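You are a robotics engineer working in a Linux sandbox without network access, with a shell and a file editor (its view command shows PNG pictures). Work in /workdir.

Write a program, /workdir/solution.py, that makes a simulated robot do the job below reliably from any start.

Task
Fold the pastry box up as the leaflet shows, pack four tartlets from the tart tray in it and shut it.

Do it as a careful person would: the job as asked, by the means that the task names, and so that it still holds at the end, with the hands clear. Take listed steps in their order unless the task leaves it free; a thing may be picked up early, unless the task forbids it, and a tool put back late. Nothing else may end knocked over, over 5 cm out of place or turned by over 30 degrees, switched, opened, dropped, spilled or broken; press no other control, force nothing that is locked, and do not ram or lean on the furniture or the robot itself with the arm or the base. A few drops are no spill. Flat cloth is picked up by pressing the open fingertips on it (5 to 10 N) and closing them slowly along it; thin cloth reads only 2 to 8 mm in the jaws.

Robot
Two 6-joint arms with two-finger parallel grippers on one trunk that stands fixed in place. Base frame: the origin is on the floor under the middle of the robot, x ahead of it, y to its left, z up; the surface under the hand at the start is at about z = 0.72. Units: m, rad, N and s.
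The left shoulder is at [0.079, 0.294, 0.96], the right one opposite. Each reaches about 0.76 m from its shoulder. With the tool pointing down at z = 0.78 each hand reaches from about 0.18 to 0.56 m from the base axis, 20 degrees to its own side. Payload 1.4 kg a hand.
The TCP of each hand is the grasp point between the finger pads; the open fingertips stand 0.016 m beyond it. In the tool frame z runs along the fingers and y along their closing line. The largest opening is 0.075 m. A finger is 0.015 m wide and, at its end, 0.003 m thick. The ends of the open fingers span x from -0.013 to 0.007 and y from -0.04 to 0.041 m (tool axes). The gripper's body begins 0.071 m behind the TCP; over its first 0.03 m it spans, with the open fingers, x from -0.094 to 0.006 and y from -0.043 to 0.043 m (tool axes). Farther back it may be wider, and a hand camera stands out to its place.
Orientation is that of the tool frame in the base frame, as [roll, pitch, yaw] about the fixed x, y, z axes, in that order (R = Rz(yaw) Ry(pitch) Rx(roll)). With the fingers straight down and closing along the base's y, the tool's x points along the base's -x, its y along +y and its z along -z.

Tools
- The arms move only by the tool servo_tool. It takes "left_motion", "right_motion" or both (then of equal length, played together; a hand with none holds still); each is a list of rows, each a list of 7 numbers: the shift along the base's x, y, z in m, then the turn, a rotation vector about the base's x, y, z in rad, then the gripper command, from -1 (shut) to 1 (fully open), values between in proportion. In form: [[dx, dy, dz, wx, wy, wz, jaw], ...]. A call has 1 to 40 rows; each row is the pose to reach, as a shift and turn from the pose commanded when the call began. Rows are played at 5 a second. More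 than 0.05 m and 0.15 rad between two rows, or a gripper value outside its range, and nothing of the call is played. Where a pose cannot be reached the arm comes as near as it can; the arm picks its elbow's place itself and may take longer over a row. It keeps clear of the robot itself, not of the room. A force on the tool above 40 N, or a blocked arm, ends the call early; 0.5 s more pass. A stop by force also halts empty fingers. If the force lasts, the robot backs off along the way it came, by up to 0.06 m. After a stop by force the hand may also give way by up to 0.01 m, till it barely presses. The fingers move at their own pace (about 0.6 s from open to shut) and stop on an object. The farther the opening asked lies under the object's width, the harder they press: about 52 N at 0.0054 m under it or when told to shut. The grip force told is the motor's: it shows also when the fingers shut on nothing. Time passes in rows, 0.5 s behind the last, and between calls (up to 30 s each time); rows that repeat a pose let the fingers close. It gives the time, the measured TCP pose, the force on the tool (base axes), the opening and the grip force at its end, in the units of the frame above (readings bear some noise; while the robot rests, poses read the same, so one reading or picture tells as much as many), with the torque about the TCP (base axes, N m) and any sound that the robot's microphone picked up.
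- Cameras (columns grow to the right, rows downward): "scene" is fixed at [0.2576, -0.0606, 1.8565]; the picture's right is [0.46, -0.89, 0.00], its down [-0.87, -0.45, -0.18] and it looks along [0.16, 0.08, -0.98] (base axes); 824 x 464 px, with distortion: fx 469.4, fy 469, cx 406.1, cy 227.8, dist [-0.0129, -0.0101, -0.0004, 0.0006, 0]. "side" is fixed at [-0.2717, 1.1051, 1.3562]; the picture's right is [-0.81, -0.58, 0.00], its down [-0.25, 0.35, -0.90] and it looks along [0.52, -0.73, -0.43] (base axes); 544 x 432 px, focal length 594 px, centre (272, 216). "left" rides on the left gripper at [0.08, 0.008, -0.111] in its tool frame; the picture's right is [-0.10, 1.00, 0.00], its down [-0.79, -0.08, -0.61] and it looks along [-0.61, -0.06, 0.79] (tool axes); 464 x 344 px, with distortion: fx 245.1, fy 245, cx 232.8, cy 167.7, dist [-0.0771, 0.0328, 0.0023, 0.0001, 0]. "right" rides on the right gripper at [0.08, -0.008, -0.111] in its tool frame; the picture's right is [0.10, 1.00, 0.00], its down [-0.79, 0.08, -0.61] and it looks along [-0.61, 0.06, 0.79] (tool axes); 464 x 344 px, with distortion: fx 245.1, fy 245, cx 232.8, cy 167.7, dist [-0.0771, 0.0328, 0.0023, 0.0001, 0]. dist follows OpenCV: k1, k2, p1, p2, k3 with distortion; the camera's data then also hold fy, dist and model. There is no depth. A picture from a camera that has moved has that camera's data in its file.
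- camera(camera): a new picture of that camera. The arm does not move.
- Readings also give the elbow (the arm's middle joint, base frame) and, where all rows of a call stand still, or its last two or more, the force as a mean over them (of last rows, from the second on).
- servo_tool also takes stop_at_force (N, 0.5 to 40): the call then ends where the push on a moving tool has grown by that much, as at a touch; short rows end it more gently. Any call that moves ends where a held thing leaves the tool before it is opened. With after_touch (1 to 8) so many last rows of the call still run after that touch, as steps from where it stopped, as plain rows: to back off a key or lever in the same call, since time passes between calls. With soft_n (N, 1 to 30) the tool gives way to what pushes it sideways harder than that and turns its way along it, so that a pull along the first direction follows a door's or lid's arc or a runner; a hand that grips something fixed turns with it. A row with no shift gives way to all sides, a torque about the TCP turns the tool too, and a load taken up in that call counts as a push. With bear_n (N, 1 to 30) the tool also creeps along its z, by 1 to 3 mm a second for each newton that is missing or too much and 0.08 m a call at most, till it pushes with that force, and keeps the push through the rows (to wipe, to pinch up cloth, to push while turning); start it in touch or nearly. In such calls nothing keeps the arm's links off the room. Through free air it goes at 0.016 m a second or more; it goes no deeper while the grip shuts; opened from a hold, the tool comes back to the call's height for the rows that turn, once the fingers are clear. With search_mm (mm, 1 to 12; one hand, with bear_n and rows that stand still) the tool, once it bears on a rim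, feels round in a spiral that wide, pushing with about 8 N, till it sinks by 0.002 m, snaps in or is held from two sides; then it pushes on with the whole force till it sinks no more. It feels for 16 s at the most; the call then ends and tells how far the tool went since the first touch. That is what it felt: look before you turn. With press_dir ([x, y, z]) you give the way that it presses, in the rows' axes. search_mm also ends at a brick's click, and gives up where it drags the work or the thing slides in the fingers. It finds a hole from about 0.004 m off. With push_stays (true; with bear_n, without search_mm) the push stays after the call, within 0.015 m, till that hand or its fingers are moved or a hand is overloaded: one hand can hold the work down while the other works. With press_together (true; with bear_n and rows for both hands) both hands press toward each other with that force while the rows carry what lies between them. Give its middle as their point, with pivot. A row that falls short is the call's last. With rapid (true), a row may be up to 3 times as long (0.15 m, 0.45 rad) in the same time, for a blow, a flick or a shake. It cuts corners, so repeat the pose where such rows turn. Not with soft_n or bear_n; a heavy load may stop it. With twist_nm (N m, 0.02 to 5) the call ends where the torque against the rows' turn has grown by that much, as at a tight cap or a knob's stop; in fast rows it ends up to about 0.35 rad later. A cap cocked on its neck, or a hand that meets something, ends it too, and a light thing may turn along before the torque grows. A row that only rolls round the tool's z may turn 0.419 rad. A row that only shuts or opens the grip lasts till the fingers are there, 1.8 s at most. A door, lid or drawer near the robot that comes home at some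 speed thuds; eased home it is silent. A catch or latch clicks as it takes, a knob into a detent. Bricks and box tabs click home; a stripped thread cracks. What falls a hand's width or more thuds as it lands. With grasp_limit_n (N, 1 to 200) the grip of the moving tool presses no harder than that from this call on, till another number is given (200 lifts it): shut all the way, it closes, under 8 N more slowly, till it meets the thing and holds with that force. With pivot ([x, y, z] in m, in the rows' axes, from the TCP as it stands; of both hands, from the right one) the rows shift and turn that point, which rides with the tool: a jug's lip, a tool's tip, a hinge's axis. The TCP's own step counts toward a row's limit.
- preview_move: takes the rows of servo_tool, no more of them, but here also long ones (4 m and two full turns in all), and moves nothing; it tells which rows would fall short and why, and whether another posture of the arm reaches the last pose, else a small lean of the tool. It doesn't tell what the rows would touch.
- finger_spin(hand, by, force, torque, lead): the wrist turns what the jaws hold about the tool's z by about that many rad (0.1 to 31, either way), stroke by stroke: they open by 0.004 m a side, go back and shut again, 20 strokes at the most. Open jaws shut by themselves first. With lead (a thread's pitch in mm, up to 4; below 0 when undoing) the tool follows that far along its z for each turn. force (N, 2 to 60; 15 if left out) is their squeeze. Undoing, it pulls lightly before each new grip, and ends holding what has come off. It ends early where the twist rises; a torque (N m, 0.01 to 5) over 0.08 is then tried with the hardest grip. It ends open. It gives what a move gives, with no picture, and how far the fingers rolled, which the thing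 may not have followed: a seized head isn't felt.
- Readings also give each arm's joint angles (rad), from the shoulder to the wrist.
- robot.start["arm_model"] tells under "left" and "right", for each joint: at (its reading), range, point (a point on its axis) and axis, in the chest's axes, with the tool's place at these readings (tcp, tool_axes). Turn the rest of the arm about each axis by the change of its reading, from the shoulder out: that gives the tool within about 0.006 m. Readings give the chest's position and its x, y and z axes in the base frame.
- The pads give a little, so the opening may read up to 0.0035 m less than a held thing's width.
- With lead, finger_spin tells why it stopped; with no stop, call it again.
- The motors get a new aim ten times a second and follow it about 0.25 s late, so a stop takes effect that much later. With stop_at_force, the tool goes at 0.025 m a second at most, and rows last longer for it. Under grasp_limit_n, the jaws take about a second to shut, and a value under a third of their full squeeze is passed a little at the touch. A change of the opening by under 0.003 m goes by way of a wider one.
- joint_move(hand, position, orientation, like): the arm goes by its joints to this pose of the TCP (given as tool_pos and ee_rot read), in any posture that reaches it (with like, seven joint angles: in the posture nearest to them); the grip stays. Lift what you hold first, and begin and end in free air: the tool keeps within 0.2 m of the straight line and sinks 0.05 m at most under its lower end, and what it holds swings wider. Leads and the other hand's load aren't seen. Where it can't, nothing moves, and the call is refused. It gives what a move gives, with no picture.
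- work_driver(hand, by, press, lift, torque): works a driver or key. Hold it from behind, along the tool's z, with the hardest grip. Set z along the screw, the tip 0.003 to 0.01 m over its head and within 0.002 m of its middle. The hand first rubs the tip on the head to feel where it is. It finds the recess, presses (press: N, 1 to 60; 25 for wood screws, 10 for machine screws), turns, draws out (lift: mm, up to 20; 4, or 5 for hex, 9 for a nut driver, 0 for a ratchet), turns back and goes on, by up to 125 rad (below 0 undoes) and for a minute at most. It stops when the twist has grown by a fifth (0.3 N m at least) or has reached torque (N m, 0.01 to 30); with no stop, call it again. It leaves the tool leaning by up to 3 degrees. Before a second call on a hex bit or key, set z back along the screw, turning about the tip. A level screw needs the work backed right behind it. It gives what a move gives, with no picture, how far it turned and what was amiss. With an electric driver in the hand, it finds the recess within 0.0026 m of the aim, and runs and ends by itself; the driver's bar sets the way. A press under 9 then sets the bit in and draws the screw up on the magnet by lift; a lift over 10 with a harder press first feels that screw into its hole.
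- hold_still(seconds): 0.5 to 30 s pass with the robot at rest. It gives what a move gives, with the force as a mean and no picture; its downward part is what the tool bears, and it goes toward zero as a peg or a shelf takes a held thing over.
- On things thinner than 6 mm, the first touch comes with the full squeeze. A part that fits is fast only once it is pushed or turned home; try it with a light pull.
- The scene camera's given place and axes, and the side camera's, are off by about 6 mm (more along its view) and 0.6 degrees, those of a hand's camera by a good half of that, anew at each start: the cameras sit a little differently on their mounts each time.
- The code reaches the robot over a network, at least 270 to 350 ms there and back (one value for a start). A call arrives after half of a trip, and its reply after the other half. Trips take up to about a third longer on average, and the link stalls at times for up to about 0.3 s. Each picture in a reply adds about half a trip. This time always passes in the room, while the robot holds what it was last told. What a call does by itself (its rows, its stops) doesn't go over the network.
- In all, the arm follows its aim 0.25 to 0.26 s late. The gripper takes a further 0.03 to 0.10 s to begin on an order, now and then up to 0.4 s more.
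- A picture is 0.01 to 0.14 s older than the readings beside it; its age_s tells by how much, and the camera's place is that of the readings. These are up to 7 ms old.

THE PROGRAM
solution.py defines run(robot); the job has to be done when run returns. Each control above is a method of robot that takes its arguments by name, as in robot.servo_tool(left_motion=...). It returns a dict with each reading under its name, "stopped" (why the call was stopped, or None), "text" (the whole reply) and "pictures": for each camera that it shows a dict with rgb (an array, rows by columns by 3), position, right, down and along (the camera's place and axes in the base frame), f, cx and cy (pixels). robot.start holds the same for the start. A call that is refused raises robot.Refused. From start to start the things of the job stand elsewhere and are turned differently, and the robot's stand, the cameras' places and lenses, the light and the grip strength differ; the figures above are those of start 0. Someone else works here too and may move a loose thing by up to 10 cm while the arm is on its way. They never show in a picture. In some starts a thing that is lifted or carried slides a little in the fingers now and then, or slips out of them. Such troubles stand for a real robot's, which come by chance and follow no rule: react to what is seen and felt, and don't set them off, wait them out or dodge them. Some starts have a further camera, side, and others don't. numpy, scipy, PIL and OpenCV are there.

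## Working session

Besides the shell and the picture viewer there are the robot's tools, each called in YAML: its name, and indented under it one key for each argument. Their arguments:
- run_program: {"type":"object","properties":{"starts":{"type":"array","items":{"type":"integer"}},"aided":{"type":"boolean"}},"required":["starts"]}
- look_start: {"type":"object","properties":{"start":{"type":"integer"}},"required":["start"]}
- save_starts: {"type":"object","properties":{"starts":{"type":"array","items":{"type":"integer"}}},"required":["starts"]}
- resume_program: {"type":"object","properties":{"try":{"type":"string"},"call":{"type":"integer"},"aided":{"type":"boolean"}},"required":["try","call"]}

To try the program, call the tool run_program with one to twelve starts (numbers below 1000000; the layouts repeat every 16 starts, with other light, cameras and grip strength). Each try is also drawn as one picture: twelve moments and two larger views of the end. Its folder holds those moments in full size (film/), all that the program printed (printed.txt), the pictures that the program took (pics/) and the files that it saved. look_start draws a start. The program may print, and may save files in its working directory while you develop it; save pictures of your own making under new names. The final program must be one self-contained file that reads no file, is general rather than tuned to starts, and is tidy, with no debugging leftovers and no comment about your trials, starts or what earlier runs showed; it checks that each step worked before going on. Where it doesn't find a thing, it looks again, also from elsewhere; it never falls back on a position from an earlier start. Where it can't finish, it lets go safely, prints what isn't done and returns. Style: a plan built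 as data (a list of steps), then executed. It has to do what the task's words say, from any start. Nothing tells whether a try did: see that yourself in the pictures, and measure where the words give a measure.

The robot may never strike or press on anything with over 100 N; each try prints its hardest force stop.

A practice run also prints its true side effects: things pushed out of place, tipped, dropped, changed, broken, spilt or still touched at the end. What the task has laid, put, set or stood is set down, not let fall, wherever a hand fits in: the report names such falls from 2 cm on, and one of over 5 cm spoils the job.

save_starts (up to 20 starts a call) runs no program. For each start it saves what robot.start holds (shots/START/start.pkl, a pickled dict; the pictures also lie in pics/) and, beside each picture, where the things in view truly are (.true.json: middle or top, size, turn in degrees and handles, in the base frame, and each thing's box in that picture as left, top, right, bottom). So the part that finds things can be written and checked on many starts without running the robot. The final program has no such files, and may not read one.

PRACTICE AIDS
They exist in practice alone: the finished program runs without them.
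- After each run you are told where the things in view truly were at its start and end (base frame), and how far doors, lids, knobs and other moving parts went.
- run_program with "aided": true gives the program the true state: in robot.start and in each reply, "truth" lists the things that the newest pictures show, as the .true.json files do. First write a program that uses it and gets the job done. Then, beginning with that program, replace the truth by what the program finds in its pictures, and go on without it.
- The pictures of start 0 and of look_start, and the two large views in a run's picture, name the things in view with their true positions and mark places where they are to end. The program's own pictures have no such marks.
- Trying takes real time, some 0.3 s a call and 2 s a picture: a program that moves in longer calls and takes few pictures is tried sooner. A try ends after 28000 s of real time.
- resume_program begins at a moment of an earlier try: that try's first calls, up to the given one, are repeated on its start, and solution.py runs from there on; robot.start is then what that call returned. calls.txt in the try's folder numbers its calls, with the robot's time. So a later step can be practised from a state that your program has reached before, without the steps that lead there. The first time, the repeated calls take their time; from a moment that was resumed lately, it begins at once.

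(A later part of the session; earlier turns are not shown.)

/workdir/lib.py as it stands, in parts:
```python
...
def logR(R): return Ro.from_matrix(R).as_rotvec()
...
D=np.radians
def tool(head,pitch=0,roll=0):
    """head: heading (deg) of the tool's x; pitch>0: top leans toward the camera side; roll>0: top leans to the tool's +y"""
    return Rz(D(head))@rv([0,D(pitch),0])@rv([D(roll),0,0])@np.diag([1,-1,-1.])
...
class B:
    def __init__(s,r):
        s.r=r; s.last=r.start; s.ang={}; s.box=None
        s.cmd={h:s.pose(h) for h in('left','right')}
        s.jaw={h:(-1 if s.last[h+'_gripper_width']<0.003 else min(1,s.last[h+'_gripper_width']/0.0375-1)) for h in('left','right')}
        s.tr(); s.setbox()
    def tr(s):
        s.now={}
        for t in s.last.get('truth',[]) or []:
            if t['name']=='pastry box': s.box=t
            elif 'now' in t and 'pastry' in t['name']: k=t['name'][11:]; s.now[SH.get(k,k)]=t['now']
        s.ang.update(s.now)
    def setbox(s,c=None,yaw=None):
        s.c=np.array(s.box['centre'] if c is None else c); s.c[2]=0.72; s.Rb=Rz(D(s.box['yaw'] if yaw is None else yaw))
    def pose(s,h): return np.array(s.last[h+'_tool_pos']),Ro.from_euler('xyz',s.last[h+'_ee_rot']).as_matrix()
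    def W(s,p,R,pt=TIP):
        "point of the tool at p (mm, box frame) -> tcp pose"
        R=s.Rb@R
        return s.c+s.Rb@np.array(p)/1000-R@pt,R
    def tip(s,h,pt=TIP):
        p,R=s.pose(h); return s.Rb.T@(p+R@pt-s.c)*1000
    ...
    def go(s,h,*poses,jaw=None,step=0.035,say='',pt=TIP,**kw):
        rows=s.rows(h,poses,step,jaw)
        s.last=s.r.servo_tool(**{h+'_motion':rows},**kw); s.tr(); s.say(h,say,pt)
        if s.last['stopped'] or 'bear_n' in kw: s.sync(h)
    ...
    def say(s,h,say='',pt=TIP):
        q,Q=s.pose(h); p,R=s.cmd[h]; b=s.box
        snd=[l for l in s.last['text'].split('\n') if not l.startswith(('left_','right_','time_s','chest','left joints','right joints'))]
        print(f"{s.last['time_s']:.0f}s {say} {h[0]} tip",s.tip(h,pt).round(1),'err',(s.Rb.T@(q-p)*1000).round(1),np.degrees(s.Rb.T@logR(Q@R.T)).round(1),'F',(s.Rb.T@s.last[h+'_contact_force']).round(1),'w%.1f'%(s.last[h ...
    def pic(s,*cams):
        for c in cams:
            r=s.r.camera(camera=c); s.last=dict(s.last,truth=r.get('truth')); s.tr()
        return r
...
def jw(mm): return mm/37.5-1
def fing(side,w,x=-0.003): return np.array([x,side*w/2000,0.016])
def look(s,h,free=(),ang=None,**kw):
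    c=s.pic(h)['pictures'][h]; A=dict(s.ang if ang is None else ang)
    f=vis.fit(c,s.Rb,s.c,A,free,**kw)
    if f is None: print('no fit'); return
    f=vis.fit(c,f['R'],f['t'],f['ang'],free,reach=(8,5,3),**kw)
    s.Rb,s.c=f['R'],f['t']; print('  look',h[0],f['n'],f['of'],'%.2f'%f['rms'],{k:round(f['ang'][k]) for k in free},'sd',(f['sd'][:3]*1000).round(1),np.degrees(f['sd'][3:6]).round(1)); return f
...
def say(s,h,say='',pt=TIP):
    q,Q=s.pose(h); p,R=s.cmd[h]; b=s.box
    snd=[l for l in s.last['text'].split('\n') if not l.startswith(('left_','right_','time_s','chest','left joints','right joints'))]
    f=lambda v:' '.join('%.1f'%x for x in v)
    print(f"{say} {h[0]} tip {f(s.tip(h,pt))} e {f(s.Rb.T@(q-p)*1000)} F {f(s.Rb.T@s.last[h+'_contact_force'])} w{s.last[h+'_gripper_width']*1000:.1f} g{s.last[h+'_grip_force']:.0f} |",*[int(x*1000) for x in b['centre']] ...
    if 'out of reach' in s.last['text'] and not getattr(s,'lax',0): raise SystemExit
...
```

run_program:
  starts: [5]
  aided: true

```text
start 5: the program ran to its end; ended at 4 s after 1 calls; force stops 0; side effects: none; picture: runs/015_start5/film.png
truly, at the start (base frame, m): pastry box middle [0.329, 0.148, 0.721], turned -15.0 degrees; tartlet middle [0.476, -0.146, 0.733], turned 22.0 degrees; pastry box inside top [0.329, 0.15, 0.723], turned -15.0 degrees; tartlet middle [0.315, -0.308, 0.733], turned -47.0 degrees; tartlet middle [0.365, -0.25, 0.733], turned -24.0 degrees; tartlet middle [0.426, -0.204, 0.733], turned -1.0 degrees; pastry box front wall middle [0.301, 0.047, 0.721], turned to -0.0 degrees (shut 90.0, open 0.0); pastry box wall top middle [0.296, 0.026, 0.721], turned to 0.0 degrees (shut 90.0, open 0.0); pastry box inner wall middle [0.29, 0.005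, 0.721], turned to 0.0 degrees (shut 90.0, open 0.0); pastry box right side middle [0.426, 0.122, 0.721], turned to 0.0 degrees (shut 90.0, open 0.0); pastry box right front ear middle [0.398, 0.02, 0.721], turned to 0.0 degrees (shut 90.0, open 0.0); pastry box left side middle [0.232, 0.175, 0.721], turned to 0.0 degrees (shut 90.0, open 0.0); pastry box left front ear middle [0.205, 0.072, 0.721], turned to 0.0 degrees (shut 90.0, open 0.0); pastry box back wall middle [0.357, 0.25, 0.721], turned to -0.0 degrees (shut 90.0, open 0.0); pastry box right back ear middle [0.453, 0.223, 0.721], turned to 0.0 degrees (shut 90.0, open 0.0); pastry box left back ear middle [0.26, 0.275, 0.721], turned to 0.0 degrees (shut 90.0, open 0.0)
truly, at the end (base frame, m): pastry box middle [0.329, 0.148, 0.721], turned -15.0 degrees; tartlet middle [0.476, -0.146, 0.733], turned 22.0 degrees; pastry box inside top [0.329, 0.15, 0.723], turned -15.0 degrees; tartlet middle [0.315, -0.308, 0.733], turned -47.0 degrees; tartlet middle [0.365, -0.25, 0.733], turned -24.0 degrees; tartlet middle [0.426, -0.204, 0.733], turned -1.0 degrees; pastry box left side middle [0.232, 0.175, 0.721], turned to 0.0 degrees (shut 90.0, open 0.0); pastry box left back ear middle [0.26, 0.275, 0.721], turned to 0.0 degrees (shut 90.0, open 0.0); pastry box left front ear middle [0.205, 0.072, 0.721], turned to 0.0 degrees (shut 90.0, open 0.0); pastry box back wall middle [0.357, 0.25, 0.721], turned to -0.0 degrees (shut 90.0, open 0.0); pastry box front wall middle [0.301, 0.047, 0.721], turned to -0.0 degrees (shut 90.0, open 0.0); pastry box wall top middle [0.296, 0.026, 0.721], turned to 0.0 degrees (shut 90.0, open 0.0); pastry box inner wall middle [0.29, 0.005, 0.721], turned to 0.0 degrees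 (shut 90.0, open 0.0); pastry box right side middle [0.426, 0.122, 0.721], turned to 0.0 degrees (shut 90.0, open 0.0); pastry box left lid wing middle [0.296, 0.373, 0.721], turned to 0.0 degrees (shut 90.0, open 0.0); pastry box right back ear middle [0.453, 0.223, 0.721], turned to 0.0 degrees (shut 90.0, open 0.0)
truly, parts that move: pastry box front wall turns from 90 (shut) to 0 (open) degrees: -0 at the start, -0 to -0 on the way, -0 at the end; pastry box wall top turns from 90 (shut) to 0 (open) degrees: 0 at the start, 0 to 0 on the way, 0 at the end; pastry box inner wall turns from 90 (shut) to 0 (open) degrees: 0 at the start, 0 to 0 on the way, 0 at the end; pastry box right side turns from 90 (shut) to 0 (open) degrees: 0 at the start, 0 to 0 on the way, 0 at the end; pastry box right front ear turns from 90 (shut) to 0 (open) degrees: 0 at the start, 0 to 0 on the way, 0 at the end; pastry box left side turns from 90 (shut) to 0 (open) degrees: 0 at the start, 0 to 0 on the way, 0 at the end; pastry box left front ear turns from 90 (shut) to 0 (open) degrees: 0 at the start, 0 to 0 on the way, 0 at the end; pastry box back wall turns from 90 (shut) to 0 (open) degrees: -0 at the start, -0 to -0 on the way, -0 at the end
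 l tip -56.7 -0.3 53.5 e 5.3 -4.1 8.8 F 1.5 -0.7 -1.2 w63.7 g0 | 329 148 721 -15 0   left hand out of reach, approached as far as the arm can: row 15 (row 15: the arm would meet the robot's body; short by 0.012 m and 0.105 rad)
```

```bash
cd /workdir && cat > solution.py <<'E'
import sys; sys.path.insert(0,'/workdir')
from lib import *
def run(robot):
    b=B(robot); W=b.W; h='left'
    y=0
    R=tool(90,0,2.5); I=fing(-1,64)
    b.go(h,W([62,y,45],R,I),jaw=jw(64),pt=I)
    b.look(h)
    b.go(h,W([62,y,15],R,I),pt=I,step=0.01)
    b.look(h)
    b.go(h,W([62,y,-22],R,I),pt=I,step=0.006,say='press')
    b.pic(h)
    b.go(h,b.cmd[h],jaw=-1,grasp_limit_n=9,pt=I,say='shut')
    b.pic(h)
    for a in (0,3,6,10,15,20,30):
        w=b.last[h+'_gripper_width']*1000; I=fing(-1,w)
        if a==0: x=b.tip(h,I)[0]
        b.go(h,W([x,y,-22],tool(90,0,-a),I),pt=I,step=0.006,say=f'roll {a}')
        b.pic(h)
        if b.last[h+'_gripper_width']<0.01: break
    b.go(h,b.cmd[h],jaw=jw(64),pt=I,say='open')
    b.go(h,W([62,y,60],R,I),pt=I)
    b.pic(h,'side'); b.say(h)
E
```

```text
(no output)
```

run_program:
  starts: [5]
  aided: true

```text
start 5: the program ran to its end; ended at 24 s after 18 calls; force stops 0; side effects: none; picture: runs/016_start5/film.png
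truly, at the start (base frame, m): pastry box middle [0.329, 0.148, 0.721], turned -15.0 degrees; tartlet middle [0.476, -0.146, 0.733], turned 22.0 degrees; pastry box inside top [0.329, 0.15, 0.723], turned -15.0 degrees; tartlet middle [0.315, -0.308, 0.733], turned -47.0 degrees; tartlet middle [0.365, -0.25, 0.733], turned -24.0 degrees; tartlet middle [0.426, -0.204, 0.733], turned -1.0 degrees; pastry box front wall middle [0.301, 0.047, 0.721], turned to -0.0 degrees (shut 90.0, open 0.0); pastry box wall top middle [0.296, 0.026, 0.721], turned to 0.0 degrees (shut 90.0, open 0.0); pastry box inner wall middle [0.29, 0.005, 0.721], turned to 0.0 degrees (shut 90.0, open 0.0); pastry box right side middle [0.426, 0.122, 0.721], turned to 0.0 degrees (shut 90.0, open 0.0); pastry box right front ear middle [0.398, 0.02, 0.721], turned to 0.0 degrees (shut 90.0, open 0.0); pastry box left side middle [0.232, 0.175, 0.721], turned to 0.0 degrees (shut 90.0, open 0.0); pastry box left front ear middle [0.205, 0.072, 0.721], turned to 0.0 degrees (shut 90.0, open 0.0); pastry box back wall middle [0.357, 0.25, 0.721], turned to -0.0 degrees (shut 90.0, open 0.0); pastry box right back ear middle [0.453, 0.223, 0.721], turned to 0.0 degrees (shut 90.0, open 0.0); pastry box left back ear middle [0.26, 0.275, 0.721], turned to 0.0 degrees (shut 90.0, open 0.0)
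truly, at the end (base frame, m): pastry box middle [0.325, 0.151, 0.721], turned -17.0 degrees; tartlet middle [0.476, -0.146, 0.733], turned 22.0 degrees; pastry box inside top [0.326, 0.152, 0.723], turned -17.0 degrees; tartlet middle [0.315, -0.308, 0.733], turned -47.0 degrees; tartlet middle [0.365, -0.25, 0.733], turned -24.0 degrees; tartlet middle [0.426, -0.204, 0.733], turned -1.0 degrees; pastry box right side middle [0.421, 0.122, 0.722], turned to 0.2 degrees (shut 90.0, open 0.0); pastry box right back ear middle [0.451, 0.222, 0.722], turned to 0.3 degrees (shut 90.0, open 0.0); pastry box right front ear middle [0.39, 0.021, 0.722], turned to 0.2 degrees (shut 90.0, open 0.0); pastry box back wall middle [0.356, 0.252, 0.722], turned to 0.0 degrees (shut 90.0, open 0.0); pastry box front wall middle [0.295, 0.05, 0.722], turned to 0.2 degrees (shut 90.0, open 0.0); pastry box wall top middle [0.289, 0.029, 0.722], turned to -0.0 degrees (shut 90.0, open 0.0); pastry box inner wall middle [0.282, 0.009, 0.722], turned to -0.0 degrees (shut 90.0, open 0.0); pastry box left side middle [0.23, 0.18, 0.721], turned to 0.0 degrees (shut 90.0, open 0.0); pastry box left back ear middle [0.26, 0.28, 0.722], turned to 0.1 degrees (shut 90.0, open 0.0); pastry box right lid wing middle [0.473, 0.324, 0.722], turned to 0.0 degrees (shut 90.0, open 0.0)
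truly, parts that move: pastry box front wall turns from 90 (shut) to 0 (open) degrees: -0 at the start, -0 to 0.3 on the way, 0.2 at the end; pastry box wall top turns from 90 (shut) to 0 (open) degrees: 0 at the start, 0 to 0 on the way, -0 at the end; pastry box inner wall turns from 90 (shut) to 0 (open) degrees: 0 at the start, 0 to 0 on the way, -0 at the end; pastry box right side turns from 90 (shut) to 0 (open) degrees: 0 at the start, 0 to 3.6 on the way, 0.2 at the end; pastry box right front ear turns from 90 (shut) to 0 (open) degrees: 0 at the start, 0 to 0.2 on the way, 0.2 at the end; pastry box left side turns from 90 (shut) to 0 (open) degrees: 0 at the start, 0 to 0 on the way, 0 at the end; pastry box left front ear turns from 90 (shut) to 0 (open) degrees: 0 at the start, 0 to 0 on the way, 0 at the end; pastry box back wall turns from 90 (shut) to 0 (open) degrees: -0 at the start, -0 to 0.1 on the way, 0 at the end
 l tip 61.2 -2.5 47.0 e -0.9 -2.3 2.0 F -3.9 1.2 0.7 w63.7 g0 | 329 148 721 -15 0   
  look l 118 118 0.43 {} sd [0.6 2.8 1.6] [0.5 0.4 0.2]
 l tip 63.2 -0.3 17.9 e 1.3 -0.1 2.8 F -0.1 0.4 0.7 w63.7 g0 | 329 148 721 -15 0   
  look l 81 93 0.44 {} sd [0.8 2.5 2.3] [0.7 0.6 0.2]
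press l tip 64.6 2.2 0.8 e 2.5 2.2 22.8 F -0.3 -1.2 11.0 w63.7 g0 | 329 148 721 -15 0   
shut l tip 67.2 2.9 0.2 e 5.1 2.8 22.6 F 1.0 0.3 11.3 w46.9 g6 | 332 147 721 -15 0 RS1  
roll 0 l tip 75.9 2.8 0.6 e 0.4 2.5 22.4 F 0.9 -1.7 12.0 w46.9 g5 | 332 147 721 -15 0 RS3  
roll 3 l tip 79.3 2.4 1.1 e 3.5 2.1 23.2 F 1.5 -0.7 11.1 w28.6 g0 | 332 147 722 -15 0   
roll 6 l tip 82.0 2.1 1.4 e 6.0 1.7 23.6 F -2.6 -0.3 11.3 w0.0 g3 | 339 145 722 -14 0   
open l tip 110.3 -0.2 6.1 e 32.4 -0.5 29.5 F -0.6 0.9 10.6 w63.9 g0 | 338 145 721 -14 0   
 l tip 62.7 0.3 58.1 e 0.7 0.2 -1.9 F -0.2 -1.1 -1.3 w64.1 g0 | 325 151 721 -17 0   
 l tip 77.0 0.2 57.5 e 0.7 0.2 -1.9 F -0.2 -1.1 -1.3 w64.1 g0 | 325 151 721 -17 0
```

```bash
cd /workdir && cat > solution.py <<'E'
import sys; sys.path.insert(0,'/workdir')
from lib import *
import pickle
def run(robot):
    b=B(robot); h='left'
    b.go('right',(np.array([0.3,-0.5,1.0]),tool(180)))
    b.go(h,(np.array([0.42,0.2,0.85]),tool(170)))
    p0,R0=b.cmd[h]; out=[]
    t0=time.time()
    for y in (0.3,0.15,0.0):
      for head in (90,135,180,225,270):
        R=tool(head); p=np.array([0.42,y,0.74])
        rows=[list(p-p0)+list(logR(R@R0.T))+[1]]
        for k in range(1,30): rows.append(list(p-p0-[0.01*k,0,0])+list(logR(R@R0.T))+[1])
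        r=robot.preview_move(left_motion=[[float(x) for x in q] for q in rows])
        if not out: print({k:v for k,v in r.items() if k!='text'})
        out.append(r['text']); print(y,head,r['text'][:330])
E
```

```text
(no output)
```

run_program:
  starts: [9]
  aided: true

```text
start 9: the program ran to its end; ended at 10 s after 17 calls; force stops 0; side effects: none; picture: runs/017_start9/film.png
truly, at the start (base frame, m): pastry box middle [0.423, 0.003, 0.721], turned 8.0 degrees; tartlet middle [0.617, -0.223, 0.733], turned 126.0 degrees; pastry box inside top [0.423, 0.005, 0.723], turned 8.0 degrees; tartlet middle [0.541, -0.232, 0.733], turned 149.0 degrees; tartlet middle [0.689, -0.198, 0.733], turned 103.0 degrees; tartlet middle [0.468, -0.257, 0.733], turned 172.0 degrees; pastry box left front ear middle [0.338, -0.115, 0.721], turned to 0.0 degrees (shut 90.0, open 0.0); pastry box left side middle [0.324, -0.01, 0.721], turned to 0.0 degrees (shut 90.0, open 0.0); pastry box left back ear middle [0.31, 0.094, 0.721], turned to 0.0 degrees (shut 90.0, open 0.0); pastry box inner wall middle [0.443, -0.144, 0.721], turned to 0.0 degrees (shut 90.0, open 0.0); pastry box wall top middle [0.44, -0.123, 0.721], turned to 0.0 degrees (shut 90.0, open 0.0); pastry box front wall middle [0.437, -0.101, 0.721], turned to -0.0 degrees (shut 90.0, open 0.0); pastry box back wall middle [0.409, 0.108, 0.721], turned to -0.0 degrees (shut 90.0, open 0.0); pastry box left lid wing middle [0.305, 0.197, 0.721], turned to 0.0 degrees (shut 90.0, open 0.0); pastry box lid middle [0.395, 0.207, 0.721], turned to 0.0 degrees (shut 90.0, open 0.0); tart tray middle [0.579, -0.227, 0.724], turned 103.0 degrees
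truly, at the end (base frame, m): pastry box middle [0.423, 0.003, 0.721], turned 8.0 degrees; tartlet middle [0.617, -0.223, 0.733], turned 126.0 degrees; pastry box inside top [0.423, 0.005, 0.723], turned 8.0 degrees; tartlet middle [0.541, -0.232, 0.733], turned 149.0 degrees; tartlet middle [0.689, -0.198, 0.733], turned 103.0 degrees; tartlet middle [0.468, -0.257, 0.733], turned 172.0 degrees; pastry box lid middle [0.395, 0.207, 0.721], turned to 0.0 degrees (shut 90.0, open 0.0); pastry box right lid wing middle [0.485, 0.222, 0.721], turned to 0.0 degrees (shut 90.0, open 0.0); pastry box back wall middle [0.409, 0.108, 0.721], turned to -0.0 degrees (shut 90.0, open 0.0); pastry box lid flap middle [0.383, 0.302, 0.721], turned to 0.0 degrees (shut 90.0, open 0.0); pastry box left lid wing middle [0.305, 0.197, 0.721], turned to 0.0 degrees (shut 90.0, open 0.0); pastry box right back ear middle [0.508, 0.12, 0.721], turned to 0.0 degrees (shut 90.0, open 0.0); pastry box left back ear middle [0.31, 0.094, 0.721], turned to 0.0 degrees (shut 90.0, open 0.0); pastry box right side middle [0.522, 0.017, 0.721], turned to 0.0 degrees (shut 90.0, open 0.0); pastry box left side middle [0.324, -0.01, 0.721], turned to 0.0 degrees (shut 90.0, open 0.0); pump valve middle [0.37, -0.607, 0.73], turned -90.0 degrees
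truly, parts that move: pastry box left front ear turns from 90 (shut) to 0 (open) degrees: 0 at the start, 0 to 0 on the way, 0 at the end; pastry box left side turns from 90 (shut) to 0 (open) degrees: 0 at the start, 0 to 0 on the way, 0 at the end; pastry box left back ear turns from 90 (shut) to 0 (open) degrees: 0 at the start, 0 to 0 on the way, 0 at the end; pastry box inner wall turns from 90 (shut) to 0 (open) degrees: 0 at the start, 0 to 0 on the way, 0 at the end; pastry box wall top turns from 90 (shut) to 0 (open) degrees: 0 at the start, 0 to 0 on the way, 0 at the end; pastry box front wall turns from 90 (shut) to 0 (open) degrees: -0 at the start, -0 to -0 on the way, -0 at the end; pastry box back wall turns from 90 (shut) to 0 (open) degrees: -0 at the start, -0 to -0 on the way, -0 at the end; pastry box left lid wing turns from 90 (shut) to 0 (open) degrees: 0 at the start, 0 to 0 on the way, 0 at the end
the robot's body; short by 0.005 m and 0.0 rad; no clear posture reaches the last pose from here)
0.3 270 left hand would fall short: row 21, 22, 23, 24, 25, 26, 27, 28, 29, 30 (row 21: the arm would meet the robot's body; short by 0.008 m and 0.0 rad; no clear posture reaches the last pose from here)
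0.15 90 left hand would fall short: row 21, 22, 23, 24, 25, 26, 27, 28, 29, 30 (row 21: the arm would meet the robot's body; short by 0.007 m and 0.0 rad; no clear posture reaches the last pose from here)
0.15 135 left hand would fall short: row 20, 21, 22, 23, 24, 25, 26, 27, 28, 29, 30 (row 20: the arm would meet the robot's body; short by 0.004 m and 0.0 rad; no clear posture reaches the last pose from here)
0.15 180 left hand would fall short: row 18, 19, 20, 21, 22, 23, 24, 25, 26, 27, 28, 29, 30 (row 18: the arm would meet the robot's body; short by 0.012 m and 0.0 rad; no clear posture reaches the last pose from here)
0.15 225 left hand would fall short: row 19, 20, 21, 22, 23, 24, 25, 26, 27, 28, 29, 30 (row 19: the arm would meet the robot's body; short by 0.005 m and 0.0 rad; no clear posture reaches the last pose from here)
0.15 270 left hand would fall short: row 18, 19, 20, 21, 22, 23, 24, 25, 26, 27, 28, 29, 30 (row 18: joint 6 at its end (1 is at the shoulder); short by 0.008 m and 0.0 rad; no clear posture reaches the last pose from here)
0.0 90 left hand would fall short: row 21, 22, 23, 24, 25, 26, 27, 28, 29, 30 (row 21: the arm would meet the robot's body; short by 0.007 m and 0.0 rad; no clear posture reaches the last pose from here)
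0.0 135 left hand would fall short: row 20, 21, 22, 23, 24, 25, 26, 27, 28, 29, 30 (row 20: the arm would meet the robot's body; short by 0.004 m and 0.0 rad; no clear posture reaches the last pose from here)
0.0 180 left hand would fall short: row 18, 19, 20, 21, 22, 23, 24, 25, 26, 27, 28, 29, 30 (row 18: the arm would meet the robot's body; short by 0.013 m and 0.0 rad; no clear posture reaches the last pose from here)
0.0 225 left hand would fall short: row 19, 20, 21, 22, 23, 24, 25, 26, 27, 28, 29, 30 (row 19: the arm would meet the robot's body; short by 0.005 m and 0.0 rad; no clear posture reaches the last pose from here)
0.0 270 left hand would fall short: row 1, 2, 3, 4, 5, 6, 7, 8, 9, 10, 11, 12, 13, 14, 15, 16, 17, 18, 19, 20, 21, 22, 23, 24, 25, 26, 27, 28, 29, 30 (row 1: joint 6 at its end (1 is at the shoulder); short by 0.014 m and 0.105 rad; no clear posture reaches the last pose from here)
```

```bash
cd /workdir && cat runs/014_start9/calls.txt | tail -7 && cat > solution.py <<'E'
import sys; sys.path.insert(0,'/workdir')
from lib import *
def run(robot):
    b=B(robot); W=b.W; h='left'
    b.pic('left'); 
    b.setbox([0.372,0.014,0.72],6)
    y=-10
    R=tool(100,0,-17); I=fing(1,66)
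    b.go(h,W([-65,y,55],R,I),jaw=jw(66),pt=I)
    b.look(h)
    b.go(h,W([-65,y,-25],R,I),pt=I,step=0.006,say='press')
    b.pic(h,'side')
    b.go(h,b.cmd[h],jaw=-1,grasp_limit_n=9,pt=I,say='shut')
    b.pic(h); x=None
    for a in (-14,-11,-8,-5,-2,2,6,10,15,20,30):
        w=b.last[h+'_gripper_width']*1000; I=fing(1,w)
        if x is None: x=b.tip(h,I)[0]
        b.go(h,W([x,y,-25],tool(100,0,a),I),pt=I,step=0.006,say=f'roll {a}')
        print('   T',b.last[h+'_ft_torque'])
        if b.last[h+'_gripper_width']<0.01: break
    b.pic(h,'side')
    b.go(h,b.cmd[h],jaw=jw(64),pt=I,say='open')
    b.go(h,W([-62,y,60],R,I),pt=I)
    b.pic(h,'side'); b.say(h)
E
sed -i "s/s.now={}$/s.now={}/" lib.py; python3 - <<'E'
import re
s=open('/workdir/lib.py').read()
s=s.replace("        s.tr(); s.setbox()\n","        s.tr()\n        if s.box: s.setbox()\n")
open('/workdir/lib.py','w').write(s)
E
```

```text
10 16.7 s servo_tool
11 16.9 s camera
12 18.4 s servo_tool
13 19.9 s servo_tool
14 20.2 s camera
15 23.2 s servo_tool
16 25.2 s servo_tool
```

resume_program:
  try: "014_start9"
  call: 15
  aided: true

```text
start 9: the program ran to its end; ended at 59 s after 25 calls; force stops 0; side effects: none; picture: runs/018_start9/film.png
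truly, at the start (base frame, m): pastry box middle [0.423, 0.003, 0.721], turned 8.0 degrees; tartlet middle [0.617, -0.223, 0.733], turned 126.0 degrees; pastry box inside top [0.423, 0.005, 0.723], turned 8.0 degrees; tartlet middle [0.541, -0.232, 0.733], turned 149.0 degrees; tartlet middle [0.689, -0.198, 0.733], turned 103.0 degrees; tartlet middle [0.468, -0.257, 0.733], turned 172.0 degrees; pastry box left front ear middle [0.338, -0.115, 0.721], turned to 0.0 degrees (shut 90.0, open 0.0); pastry box left side middle [0.324, -0.01, 0.721], turned to 0.0 degrees (shut 90.0, open 0.0); pastry box left back ear middle [0.31, 0.094, 0.721], turned to 0.0 degrees (shut 90.0, open 0.0); pastry box inner wall middle [0.443, -0.144, 0.721], turned to 0.0 degrees (shut 90.0, open 0.0); pastry box wall top middle [0.44, -0.123, 0.721], turned to 0.0 degrees (shut 90.0, open 0.0); pastry box front wall middle [0.437, -0.101, 0.721], turned to -0.0 degrees (shut 90.0, open 0.0); pastry box back wall middle [0.409, 0.108, 0.721], turned to -0.0 degrees (shut 90.0, open 0.0); pastry box left lid wing middle [0.305, 0.197, 0.721], turned to 0.0 degrees (shut 90.0, open 0.0); pastry box lid middle [0.395, 0.207, 0.721], turned to 0.0 degrees (shut 90.0, open 0.0); tart tray middle [0.579, -0.227, 0.724], turned 103.0 degrees
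truly, at the end (base frame, m): pastry box middle [0.407, 0.039, 0.721], turned 16.0 degrees; tartlet middle [0.617, -0.223, 0.733], turned 126.0 degrees; pastry box inside top [0.406, 0.04, 0.723], turned 16.0 degrees; tartlet middle [0.541, -0.232, 0.733], turned 149.0 degrees; tartlet middle [0.689, -0.198, 0.733], turned 103.0 degrees; tartlet middle [0.468, -0.257, 0.733], turned 172.0 degrees; pastry box left side middle [0.311, 0.012, 0.723], turned to 4.8 degrees (shut 90.0, open 0.0); pastry box left front ear middle [0.34, -0.09, 0.723], turned to -0.0 degrees (shut 90.0, open 0.0); pastry box left back ear middle [0.283, 0.112, 0.723], turned to 0.1 degrees (shut 90.0, open 0.0); pastry box front wall middle [0.435, -0.063, 0.722], turned to 0.3 degrees (shut 90.0, open 0.0); pastry box wall top middle [0.441, -0.084, 0.722], turned to 0.0 degrees (shut 90.0, open 0.0); pastry box back wall middle [0.378, 0.14, 0.722], turned to 0.0 degrees (shut 90.0, open 0.0); pastry box inner wall middle [0.447, -0.104, 0.722], turned to -0.0 degrees (shut 90.0, open 0.0); pastry box right side middle [0.503, 0.066, 0.722], turned to 0.3 degrees (shut 90.0, open 0.0); tart tray middle [0.579, -0.227, 0.724], turned 103.0 degrees; pastry box left lid wing middle [0.263, 0.214, 0.722], turned to -0.0 degrees (shut 90.0, open 0.0)
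truly, parts that move: pastry box left front ear turns from 90 (shut) to 0 (open) degrees: 0 at the start, 0 to 0 on the way, -0 at the end; pastry box left side turns from 90 (shut) to 0 (open) degrees: 0 at the start, 0 to 22.2 on the way, 4.8 at the end; pastry box left back ear turns from 90 (shut) to 0 (open) degrees: 0 at the start, 0 to 0.1 on the way, 0.1 at the end; pastry box inner wall turns from 90 (shut) to 0 (open) degrees: 0 at the start, 0 to 0 on the way, -0 at the end; pastry box wall top turns from 90 (shut) to 0 (open) degrees: 0 at the start, 0 to 0 on the way, 0 at the end; pastry box front wall turns from 90 (shut) to 0 (open) degrees: -0 at the start, -0 to 0.3 on the way, 0.3 at the end; pastry box back wall turns from 90 (shut) to 0 (open) degrees: -0 at the start, -0.3 to 0.1 on the way, 0 at the end; pastry box left lid wing turns from 90 (shut) to 0 (open) degrees: 0 at the start, 0 to 0 on the way, -0 at the end
 l tip -65.1 -10.0 56.3 e -0.1 0.2 1.5 F -0.6 3.1 1.6 w66.0 g0 | 372 14 721 6 0   
  look l 96 105 0.49 {} sd [0.5 3.6 2.2] [0.4 0.5 0.4]
press l tip -61.6 -8.0 -5.3 e 3.3 1.9 19.1 F -3.0 2.5 9.7 w66.0 g0 | 374 13 721 6 0   
shut l tip -59.0 -8.1 -3.6 e 5.7 2.1 19.9 F -1.6 1.4 9.1 w56.0 g6 | 374 13 721 6 0   
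roll -14 l tip -61.9 -9.4 -4.8 e 1.4 0.9 18.7 F -4.5 -0.7 10.0 w53.6 g8 | 376 13 721 7 0 LS6  
   T [0.12, -0.37, -0.01]
roll -11 l tip -61.3 -10.2 -5.1 e 1.9 0.0 18.6 F -3.5 -0.1 7.3 w53.1 g6 | 377 13 721 7 0 LS11  
   T [0.21, -0.41, 0.02]
roll -8 l tip -61.1 -10.0 -5.6 e 2.0 0.3 18.0 F -4.6 1.1 9.0 w53.1 g6 | 377 13 721 7 0 LS14  
   T [0.16, -0.52, -0.06]
roll -5 l tip -59.7 -11.0 -5.4 e 3.4 -0.8 18.3 F -2.0 0.2 6.5 w53.1 g6 | 379 14 721 8 0 LS16  
   T [0.21, -0.45, -0.05]
roll -2 l tip -59.7 -11.0 -5.4 e 3.4 -0.7 18.4 F -1.6 0.9 9.6 w53.0 g7 | 379 14 721 8 0 LS17  
   T [0.18, -0.47, -0.05]
roll 2 l tip -60.8 -12.9 -4.9 e 2.4 -2.5 19.3 F -3.2 0.5 7.6 w43.8 g5 | 383 14 721 9 0 LS13  
   T [0.08, -0.17, 0.03]
roll 6 l tip -66.0 -14.5 -5.1 e -2.4 -4.0 19.8 F -1.3 0.2 8.5 w34.5 g10 | 385 15 721 10 0 LS14  
   T [0.12, -0.22, -0.08]
roll 10 l tip -70.0 -14.8 -4.9 e -6.2 -4.4 20.2 F -3.7 1.8 9.4 w34.5 g10 | 386 15 721 10 0 LS19  
   T [0.08, -0.32, -0.18]
roll 15 l tip -69.8 -14.6 -4.8 e -5.9 -4.3 20.3 F -1.4 1.2 7.5 w34.5 g10 | 386 16 721 10 0 LS22  
   T [0.13, -0.21, -0.13]
roll 20 l tip -67.5 -14.9 -8.9 e -3.6 -4.6 16.2 F -2.6 3.0 6.9 w10.1 g0 | 381 14 722 9 0 LS5  
   T [-0.12, -0.01, -0.03]
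roll 30 l tip -76.4 -14.8 -7.3 e -12.0 -4.5 17.5 F -5.5 1.0 5.0 w0.0 g32 | 379 13 722 9 0 LS5  
   T [-0.01, 0.03, 0.01]
open l tip -83.4 -16.4 9.4 e -18.5 -6.0 34.1 F -1.2 -1.3 10.2 w62.6 g0 | 393 28 724 14 2 LS4  
 l tip -62.2 -10.0 58.7 e -0.1 0.1 -1.3 F 1.0 -3.2 -0.4 w63.2 g0 | 407 39 721 16 0 LS5  
 l tip -67.0 -10.8 57.2 e -0.1 0.1 -1.3 F 1.0 -3.2 -0.4 w63.2 g0 | 407 39 721 16 0 LS5
```

```bash
cd /workdir && cat > solution.py <<'E'
import sys; sys.path.insert(0,'/workdir')
from lib import *
def run(robot):
    b=B(robot); W=b.W; h='left'
    y=0; Z=-55
    R=tool(90,0,2.5); I=fing(-1,70)
    b.go(h,W([52,y,45],R,I),jaw=jw(70),pt=I)
    b.look(h)
    b.go(h,W([52,y,Z],R,I),pt=I,step=0.008,say='press')
    R0,c0=b.Rb,b.c
    def lk():
        p,Q=b.pose(h); f=b.look(h,free=('RS',)); 
        print('     true tip',b.tip(h,I).round(1),'ori',np.degrees(logR(b.Rb.T@Q@tool(90).T)).round(1)); b.Rb,b.c=R0,c0
    lk()
    b.go(h,b.cmd[h],jaw=-1,grasp_limit_n=16,pt=I,say='shut')
    for a in (0,3,6,10,15,20,30):
        w=b.last[h+'_gripper_width']*1000; I=fing(-1,w)
        if a==0: x=b.tip(h,I)[0]; lk()
        b.go(h,W([x,y,Z],tool(90,0,-a),I),pt=I,step=0.006,say=f'roll {a}')
        lk()
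        if b.last[h+'_gripper_width']<0.01: break
    b.go(h,W([x,y,0],tool(90,0,-a),I),pt=I,say='ease')
    b.go(h,b.cmd[h],jaw=jw(64),pt=I,say='open')
    b.go(h,W([62,y,60],R,I),pt=I)
    b.pic(h,'side'); b.say(h)
E
```

```text
(no output)
```

run_program:
  starts: [5]
  aided: true

```text
start 5: the program ran to its end; ended at 33 s after 23 calls; force stops 2, the hardest at 42 N; side effects: none; picture: runs/019_start5/film.png
truly, at the start (base frame, m): pastry box middle [0.329, 0.148, 0.721], turned -15.0 degrees; tartlet middle [0.476, -0.146, 0.733], turned 22.0 degrees; pastry box inside top [0.329, 0.15, 0.723], turned -15.0 degrees; tartlet middle [0.315, -0.308, 0.733], turned -47.0 degrees; tartlet middle [0.365, -0.25, 0.733], turned -24.0 degrees; tartlet middle [0.426, -0.204, 0.733], turned -1.0 degrees; pastry box front wall middle [0.301, 0.047, 0.721], turned to -0.0 degrees (shut 90.0, open 0.0); pastry box wall top middle [0.296, 0.026, 0.721], turned to 0.0 degrees (shut 90.0, open 0.0); pastry box inner wall middle [0.29, 0.005, 0.721], turned to 0.0 degrees (shut 90.0, open 0.0); pastry box right side middle [0.426, 0.122, 0.721], turned to 0.0 degrees (shut 90.0, open 0.0); pastry box right front ear middle [0.398, 0.02, 0.721], turned to 0.0 degrees (shut 90.0, open 0.0); pastry box left side middle [0.232, 0.175, 0.721], turned to 0.0 degrees (shut 90.0, open 0.0); pastry box left front ear middle [0.205, 0.072, 0.721], turned to 0.0 degrees (shut 90.0, open 0.0); pastry box back wall middle [0.357, 0.25, 0.721], turned to -0.0 degrees (shut 90.0, open 0.0); pastry box right back ear middle [0.453, 0.223, 0.721], turned to 0.0 degrees (shut 90.0, open 0.0); pastry box left back ear middle [0.26, 0.275, 0.721], turned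 to 0.0 degrees (shut 90.0, open 0.0)
truly, at the end (base frame, m): pastry box middle [0.354, 0.131, 0.721], turned -16.0 degrees; tartlet middle [0.476, -0.146, 0.733], turned 22.0 degrees; pastry box inside top [0.354, 0.133, 0.723], turned -16.0 degrees; tartlet middle [0.315, -0.308, 0.733], turned -47.0 degrees; tartlet middle [0.365, -0.25, 0.733], turned -24.0 degrees; tartlet middle [0.426, -0.204, 0.733], turned -1.0 degrees; pastry box right side middle [0.45, 0.103, 0.722], turned to 0.5 degrees (shut 90.0, open 0.0); pastry box back wall middle [0.383, 0.232, 0.722], turned to 0.0 degrees (shut 90.0, open 0.0); pastry box right back ear middle [0.479, 0.203, 0.722], turned to 0.7 degrees (shut 90.0, open 0.0); pastry box front wall middle [0.324, 0.03, 0.722], turned to 0.2 degrees (shut 90.0, open 0.0); pastry box right front ear middle [0.42, 0.001, 0.722], turned to 0.0 degrees (shut 90.0, open 0.0); pastry box wall top middle [0.318, 0.009, 0.722], turned to -0.0 degrees (shut 90.0, open 0.0); pastry box left side middle [0.258, 0.159, 0.722], turned to 0.2 degrees (shut 90.0, open 0.0); pastry box inner wall middle [0.312, -0.012, 0.722], turned to -0.0 degrees (shut 90.0, open 0.0); pastry box left back ear middle [0.287, 0.259, 0.722], turned to 0.1 degrees (shut 90.0, open 0.0); pastry box left front ear middle [0.228, 0.057, 0.722], turned to 0.3 degrees (shut 90.0, open 0.0)
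truly, parts that move: pastry box front wall turns from 90 (shut) to 0 (open) degrees: -0 at the start, -0 to 0.2 on the way, 0.2 at the end; pastry box wall top turns from 90 (shut) to 0 (open) degrees: 0 at the start, 0 to 0 on the way, -0 at the end; pastry box inner wall turns from 90 (shut) to 0 (open) degrees: 0 at the start, 0 to 0 on the way, -0 at the end; pastry box right side turns from 90 (shut) to 0 (open) degrees: 0 at the start, 0 to 8.5 on the way, 0.5 at the end; pastry box right front ear turns from 90 (shut) to 0 (open) degrees: 0 at the start, 0 to 0 on the way, 0 at the end; pastry box left side turns from 90 (shut) to 0 (open) degrees: 0 at the start, 0 to 0.2 on the way, 0.2 at the end; pastry box left front ear turns from 90 (shut) to 0 (open) degrees: 0 at the start, 0 to 0.3 on the way, 0.3 at the end; pastry box back wall turns from 90 (shut) to 0 (open) degrees: -0 at the start, -0 to 0.2 on the way, 0 at the end
 0   
  look l 62 79 0.57 {'RS': 0} sd [1.1 1.6 6. ] [0.6 1.5 0.2]
     true tip [70.7  6.3 -1.5] ori [ 4.3  3.4 -0.1]
roll 0 l tip 72.5 4.7 -1.4 e 1.0 3.9 53.0 F -1.2 -2.6 26.9 w49.1 g14 | 333 147 721 -15 0   
  look l 62 77 0.55 {'RS': 1} sd [1.1 1.6 6. ] [0.6 1.5 0.2]
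     true tip [70.8  5.9 -1.4] ori [ 4.4  3.2 -0.1]
roll 3 l tip 72.6 4.4 -0.9 e 1.1 3.8 53.6 F -0.7 -3.0 29.1 w48.8 g12 | 333 147 721 -15 0 RS4  
  look l 57 75 0.63 {'RS': 4} sd [1.6 1.7 6.8] [0.8 1.7 0.3]
     true tip [71.   6.7 -2.8] ori [ 3.7  0.5 -0.1]
roll 6 l tip 72.3 4.4 -0.2 e 0.8 3.8 54.2 F -2.1 -2.0 31.1 w48.4 g15 | 333 147 721 -15 0 RS8  
  look l 55 73 0.64 {'RS': 8} sd [2.  1.7 7.1] [1.  1.8 0.4]
     true tip [71.   6.6 -3. ] ori [ 3.7 -2.5  0.1]
roll 10 l tip 66.9 5.7 -2.0 e -4.4 4.3 52.4 F -8.0 -2.8 35.0 w33.7 g3 | 336 147 721 -15 0   
  look l 53 57 0.34 {'RS': 5} sd [3.1 2.6 6.5] [0.9 1.8 0.5]
     true tip [64.1  7.  -5. ] ori [ 4.9 -6.  -1. ]
roll 15 l tip 60.5 12.9 5.4 e -10.0 10.4 59.6 F -3.9 0.6 6.2 w17.1 g0 | 342 147 721 -15 0  stopped in row 2 (left hand): the force on the tool passed its limit at 42 N (the readings are from after the stop); the commanded pose is now the measured one stops so far: 1, the hardest at 42 N stopped in row 2 (left hand): the force on the tool passed its limit at 42 N (the readings are from after the stop); the commanded pose is now the measured one
  look l 61 67 0.36 {'RS': 8} sd [3.3 2.3 4.6] [0.5 1.4 0.4]
     true tip [51.6 16.8 -0.4] ori [ 8.2 -9.  -1.4]
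roll 20 l tip 73.7 17.1 7.2 e 3.0 14.4 62.2 F -0.6 -0.2 0.9 w0.3 g0 | 359 142 721 -15 0  stopped in row 8 (left hand): the force on the tool passed its limit at 40 N (the readings are from after the stop); the commanded pose is now the measured one stops so far: 2, the hardest at 42 N stopped in row 8 (left hand): the force on the tool passed its limit at 40 N (the readings are from after the stop); the commanded pose is now the measured one
no fit
     true tip [73.7 17.1  7.2] ori [  9.2 -15.9   0.3]
ease l tip 80.4 7.6 6.6 e 7.7 7.1 6.8 F 0.1 2.1 4.0 w0.3 g0 | 363 135 721 -15 0   stops so far: 2, the hardest at 42 N
open l tip 106.6 2.1 19.4 e 32.3 2.0 19.6 F 1.8 0.7 8.0 w63.7 g0 | 362 132 721 -15 0   stops so far: 2, the hardest at 42 N
 l tip 65.2 -6.1 56.1 e 3.0 -5.5 -3.9 F -3.5 0.6 1.2 w64.0 g0 | 354 131 721 -16 0   stops so far: 2, the hardest at 42 N
 l tip 73.8 -6.1 55.8 e 3.0 -5.5 -3.9 F -3.5 0.6 1.2 w64.0 g0 | 354 131 721 -16 0   stops so far: 2, the hardest at 42 N
```

```bash
cd /workdir && cat > solution.py <<'E'
import sys; sys.path.insert(0,'/workdir')
from lib import *
def run(robot):
    b=B(robot); W=b.W; h='left'
    b.setbox([0.372,0.014,0.72],6)
    y=-10; H=100
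    R=tool(H,0,-23); I=fing(1,56)
    b.go(h,W([-73,y,55],R,I),jaw=jw(56),pt=I)
    b.look(h)
    b.go(h,W([-73,y,-30],R,I),pt=I,step=0.006,say='press')
    def T(): print('   T',(b.Rb.T@b.last[h+'_ft_torque']).round(2))
    T()
    b.go(h,b.cmd[h],jaw=-1,grasp_limit_n=7,pt=I,say='shut'); T()
    b.pic(h); x=None
    for a in (-20,-16,-12,-8,-2,4,10,20):
        w=b.last[h+'_gripper_width']*1000; I=fing(1,w)
        if x is None: x=b.tip(h,I)[0]
        b.go(h,W([x,y,-30],tool(H,0,a),I),pt=I,step=0.006,say=f'roll {a}'); T()
        if b.last[h+'_gripper_width']<0.01: break
    b.pic(h,'side')
    p,R=b.pose(h)
    b.go(h,(p,R),pt=I,say='ease')
    b.go(h,(p+[0,0,0.012],R),jaw=jw(64),pt=I,say='open')
    b.go(h,W([-62,y,70],tool(H),I),pt=I)
    b.pic(h,'side'); b.say(h)
E
```

```text
(no output)
```

resume_program:
  try: "014_start9"
  call: 15
  aided: true

```text
start 9: the program ran to its end; ended at 53 s after 20 calls; force stops 0; side effects: none; picture: runs/020_start9/film.png
truly, at the start (base frame, m): pastry box middle [0.423, 0.003, 0.721], turned 8.0 degrees; tartlet middle [0.617, -0.223, 0.733], turned 126.0 degrees; pastry box inside top [0.423, 0.005, 0.723], turned 8.0 degrees; tartlet middle [0.541, -0.232, 0.733], turned 149.0 degrees; tartlet middle [0.689, -0.198, 0.733], turned 103.0 degrees; tartlet middle [0.468, -0.257, 0.733], turned 172.0 degrees; pastry box left front ear middle [0.338, -0.115, 0.721], turned to 0.0 degrees (shut 90.0, open 0.0); pastry box left side middle [0.324, -0.01, 0.721], turned to 0.0 degrees (shut 90.0, open 0.0); pastry box left back ear middle [0.31, 0.094, 0.721], turned to 0.0 degrees (shut 90.0, open 0.0); pastry box inner wall middle [0.443, -0.144, 0.721], turned to 0.0 degrees (shut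 90.0, open 0.0); pastry box wall top middle [0.44, -0.123, 0.721], turned to 0.0 degrees (shut 90.0, open 0.0); pastry box front wall middle [0.437, -0.101, 0.721], turned to -0.0 degrees (shut 90.0, open 0.0); pastry box back wall middle [0.409, 0.108, 0.721], turned to -0.0 degrees (shut 90.0, open 0.0); pastry box left lid wing middle [0.305, 0.197, 0.721], turned to 0.0 degrees (shut 90.0, open 0.0); pastry box lid middle [0.395, 0.207, 0.721], turned to 0.0 degrees (shut 90.0, open 0.0); tart tray middle [0.579, -0.227, 0.724], turned 103.0 degrees
truly, at the end (base frame, m): pastry box middle [0.384, 0.015, 0.721], turned 9.0 degrees; tartlet middle [0.617, -0.223, 0.733], turned 126.0 degrees; pastry box inside top [0.384, 0.017, 0.723], turned 9.0 degrees; tartlet middle [0.541, -0.232, 0.733], turned 149.0 degrees; tartlet middle [0.689, -0.198, 0.733], turned 103.0 degrees; tartlet middle [0.468, -0.257, 0.733], turned 172.0 degrees; pastry box left side middle [0.286, -0.001, 0.727], turned to 17.5 degrees (shut 90.0, open 0.0); pastry box left front ear middle [0.303, -0.105, 0.727], turned to 0.2 degrees (shut 90.0, open 0.0); pastry box left back ear middle [0.27, 0.102, 0.727], turned to 0.1 degrees (shut 90.0, open 0.0); pastry box front wall middle [0.401, -0.089, 0.722], turned to 0.0 degrees (shut 90.0, open 0.0); pastry box back wall middle [0.368, 0.119, 0.722], turned to 0.0 degrees (shut 90.0, open 0.0); pastry box wall top middle [0.404, -0.111, 0.722], turned to 0.0 degrees (shut 90.0, open 0.0); pastry box inner wall middle [0.408, -0.132, 0.722], turned to 0.0 degrees (shut 90.0, open 0.0); pastry box right side middle [0.483, 0.031, 0.722], turned to 0.3 degrees (shut 90.0, open 0.0); tart tray middle [0.579, -0.227, 0.724], turned 103.0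 degrees; pastry box left lid wing middle [0.262, 0.206, 0.722], turned to -0.0 degrees (shut 90.0, open 0.0)
truly, parts that move: pastry box left front ear turns from 90 (shut) to 0 (open) degrees: 0 at the start, 0 to 0.2 on the way, 0.2 at the end; pastry box left side turns from 90 (shut) to 0 (open) degrees: 0 at the start, 0 to 39.6 on the way, 17.5 at the end; pastry box left back ear turns from 90 (shut) to 0 (open) degrees: 0 at the start, 0 to 0.1 on the way, 0.1 at the end; pastry box inner wall turns from 90 (shut) to 0 (open) degrees: 0 at the start, 0 to 0 on the way, 0 at the end; pastry box wall top turns from 90 (shut) to 0 (open) degrees: 0 at the start, 0 to 0 on the way, 0 at the end; pastry box front wall turns from 90 (shut) to 0 (open) degrees: -0 at the start, -0 to -0 on the way, 0 at the end; pastry box back wall turns from 90 (shut) to 0 (open) degrees: -0 at the start, -0 to 0.1 on the way, 0 at the end; pastry box left lid wing turns from 90 (shut) to 0 (open) degrees: 0 at the start, 0 to 0 on the way, -0 at the end
 l tip -73.6 -9.1 56.1 e -0.5 1.0 1.3 F -0.6 3.7 1.3 w56.0 g0 | 372 14 721 6 0   
  look l 103 109 0.40 {} sd [0.8 4.  2.5] [0.4 0.5 0.4]
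press l tip -67.7 -7.7 -6.2 e 5.1 2.5 22.4 F -2.9 3.2 11.8 w56.4 g1 | 375 13 721 6 0   
   T [-0.01 -0.29  0.05]
shut l tip -64.0 -9.2 -3.6 e 8.7 1.4 24.1 F -2.8 0.7 10.0 w44.3 g7 | 376 13 721 7 0 LS2  
   T [ 0.03 -0.27 -0.07]
roll -20 l tip -65.4 -10.1 -6.0 e 3.3 0.3 22.2 F -4.9 -0.2 10.4 w44.3 g5 | 379 13 721 8 0 LS7  
   T [ 0.11 -0.41  0.04]
roll -16 l tip -64.2 -10.3 -6.3 e 4.4 0.0 22.0 F -4.3 0.1 11.2 w44.1 g6 | 380 14 721 8 0 LS11  
   T [ 0.13 -0.55 -0.07]
roll -12 l tip -63.6 -10.6 -6.5 e 4.9 -0.2 21.9 F -3.8 3.0 9.7 w44.2 g6 | 381 14 721 8 0 LS15  
   T [ 0.15 -0.53 -0.13]
roll -8 l tip -63.2 -10.9 -6.3 e 5.2 -0.5 22.2 F -4.1 -0.2 10.1 w44.2 g6 | 381 14 721 8 0 LS20  
   T [ 0.19 -0.53 -0.06]
roll -2 l tip -62.9 -11.0 -6.0 e 5.5 -0.6 22.9 F -1.9 -2.4 8.3 w44.1 g6 | 381 14 721 8 0 LS27  
   T [ 0.18 -0.43 -0.1 ]
roll 4 l tip -62.8 -10.7 -6.3 e 5.5 -0.4 22.7 F -1.4 1.2 11.0 w44.0 g5 | 381 14 721 8 0 LS34  
   T [ 0.14 -0.47 -0.09]
roll 10 l tip -62.5 -10.5 -6.3 e 5.9 -0.2 22.9 F -2.8 4.3 10.6 w44.0 g5 | 381 14 721 8 0 LS40  
   T [ 0.05 -0.5  -0.18]
roll 20 l tip -66.6 -12.9 -6.8 e 2.5 -2.8 23.1 F -4.4 2.4 8.0 w33.6 g9 | 385 15 721 9 0 LS26  
   T [ 0.03 -0.19 -0.14]
ease l tip -65.7 -12.3 -5.0 e 0.9 0.8 1.8 F 1.3 -2.5 0.2 w9.8 g0 | 384 15 721 9 0 LS18  
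open l tip -68.1 -11.1 1.6 e -1.3 1.9 -3.5 F 0.7 0.1 0.6 w64.3 g0 | 384 15 721 9 0 LS18  
 l tip -61.8 -10.4 68.1 e 0.3 -0.1 -1.8 F 2.7 -3.8 -1.0 w64.3 g0 | 384 15 721 9 0 LS18  
 l tip -83.5 -14.1 68.2 e 0.3 -0.1 -1.8 F 2.7 -3.8 -1.0 w64.3 g0 | 384 15 721 9 0 LS18
```

```bash
cd /workdir && tail -1 runs/020_start9/calls.txt && cat > solution.py <<'E'
import sys; sys.path.insert(0,'/workdir')
from lib import *
def run(robot):
    b=B(robot); W=b.W; h='left'
    b.pic(h); b.setbox()
    y=-10; H=95
    R=tool(H,0,-20); I=fing(1,56)
    b.go(h,W([-73,y,45],R,I),jaw=jw(56),pt=I)
    b.look(h,free=('LS',))
    b.go(h,W([-75,y,-22],R,I),pt=I,step=0.006,say='press')
    def T(): print('   T',(b.Rb.T@b.last[h+'_ft_torque']).round(2))
    b.go(h,b.cmd[h],jaw=-1,grasp_limit_n=7,pt=I,say='shut')
    b.pic(h); x=None
    for a in (0,15):
        w=b.last[h+'_gripper_width']*1000; I=fing(1,w)
        if x is None: x=b.tip(h,I)[0]-4
        b.go(h,W([x,y,-22],tool(H,0,a),I),pt=I,step=0.006,say=f'roll {a}')
    p,R=b.pose(h)
    b.go(h,(p,R),jaw=jw(60),pt=I,say='ease')
    b.go(h,W([-90,y,50],tool(H,0,-20)),step=0.01)
    b.pic(h); b.setbox(); b.look(h,free=('LS',)); b.say(h)
    def at(a,r=12): return W([-81.5-r*np.cos(D(a)),y,1.5+r*np.sin(D(a))],tool(H,0,a-90))
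    b.go(h,at(68,12),jaw=jw(44),step=0.01)
    b.go(h,at(68,12),jaw=-1,grasp_limit_n=200,say='grip');T()
    for a in (70,90,105,120,135):
        b.go(h,at(a),jaw=-1,step=0.01,say=f'{a}'); T()
        b.go(h,at(a),jaw=jw(50),say=f'open'); T()
        b.go(h,at(a),jaw=-1,say=f'shut')
    b.go(h,at(a),jaw=jw(70),say=f'open')
    b.pic(h,'side')
    b.last=robot.hold_still(seconds=20); b.tr(); b.say(h)
E
```

```text
35 53.0 s camera
```

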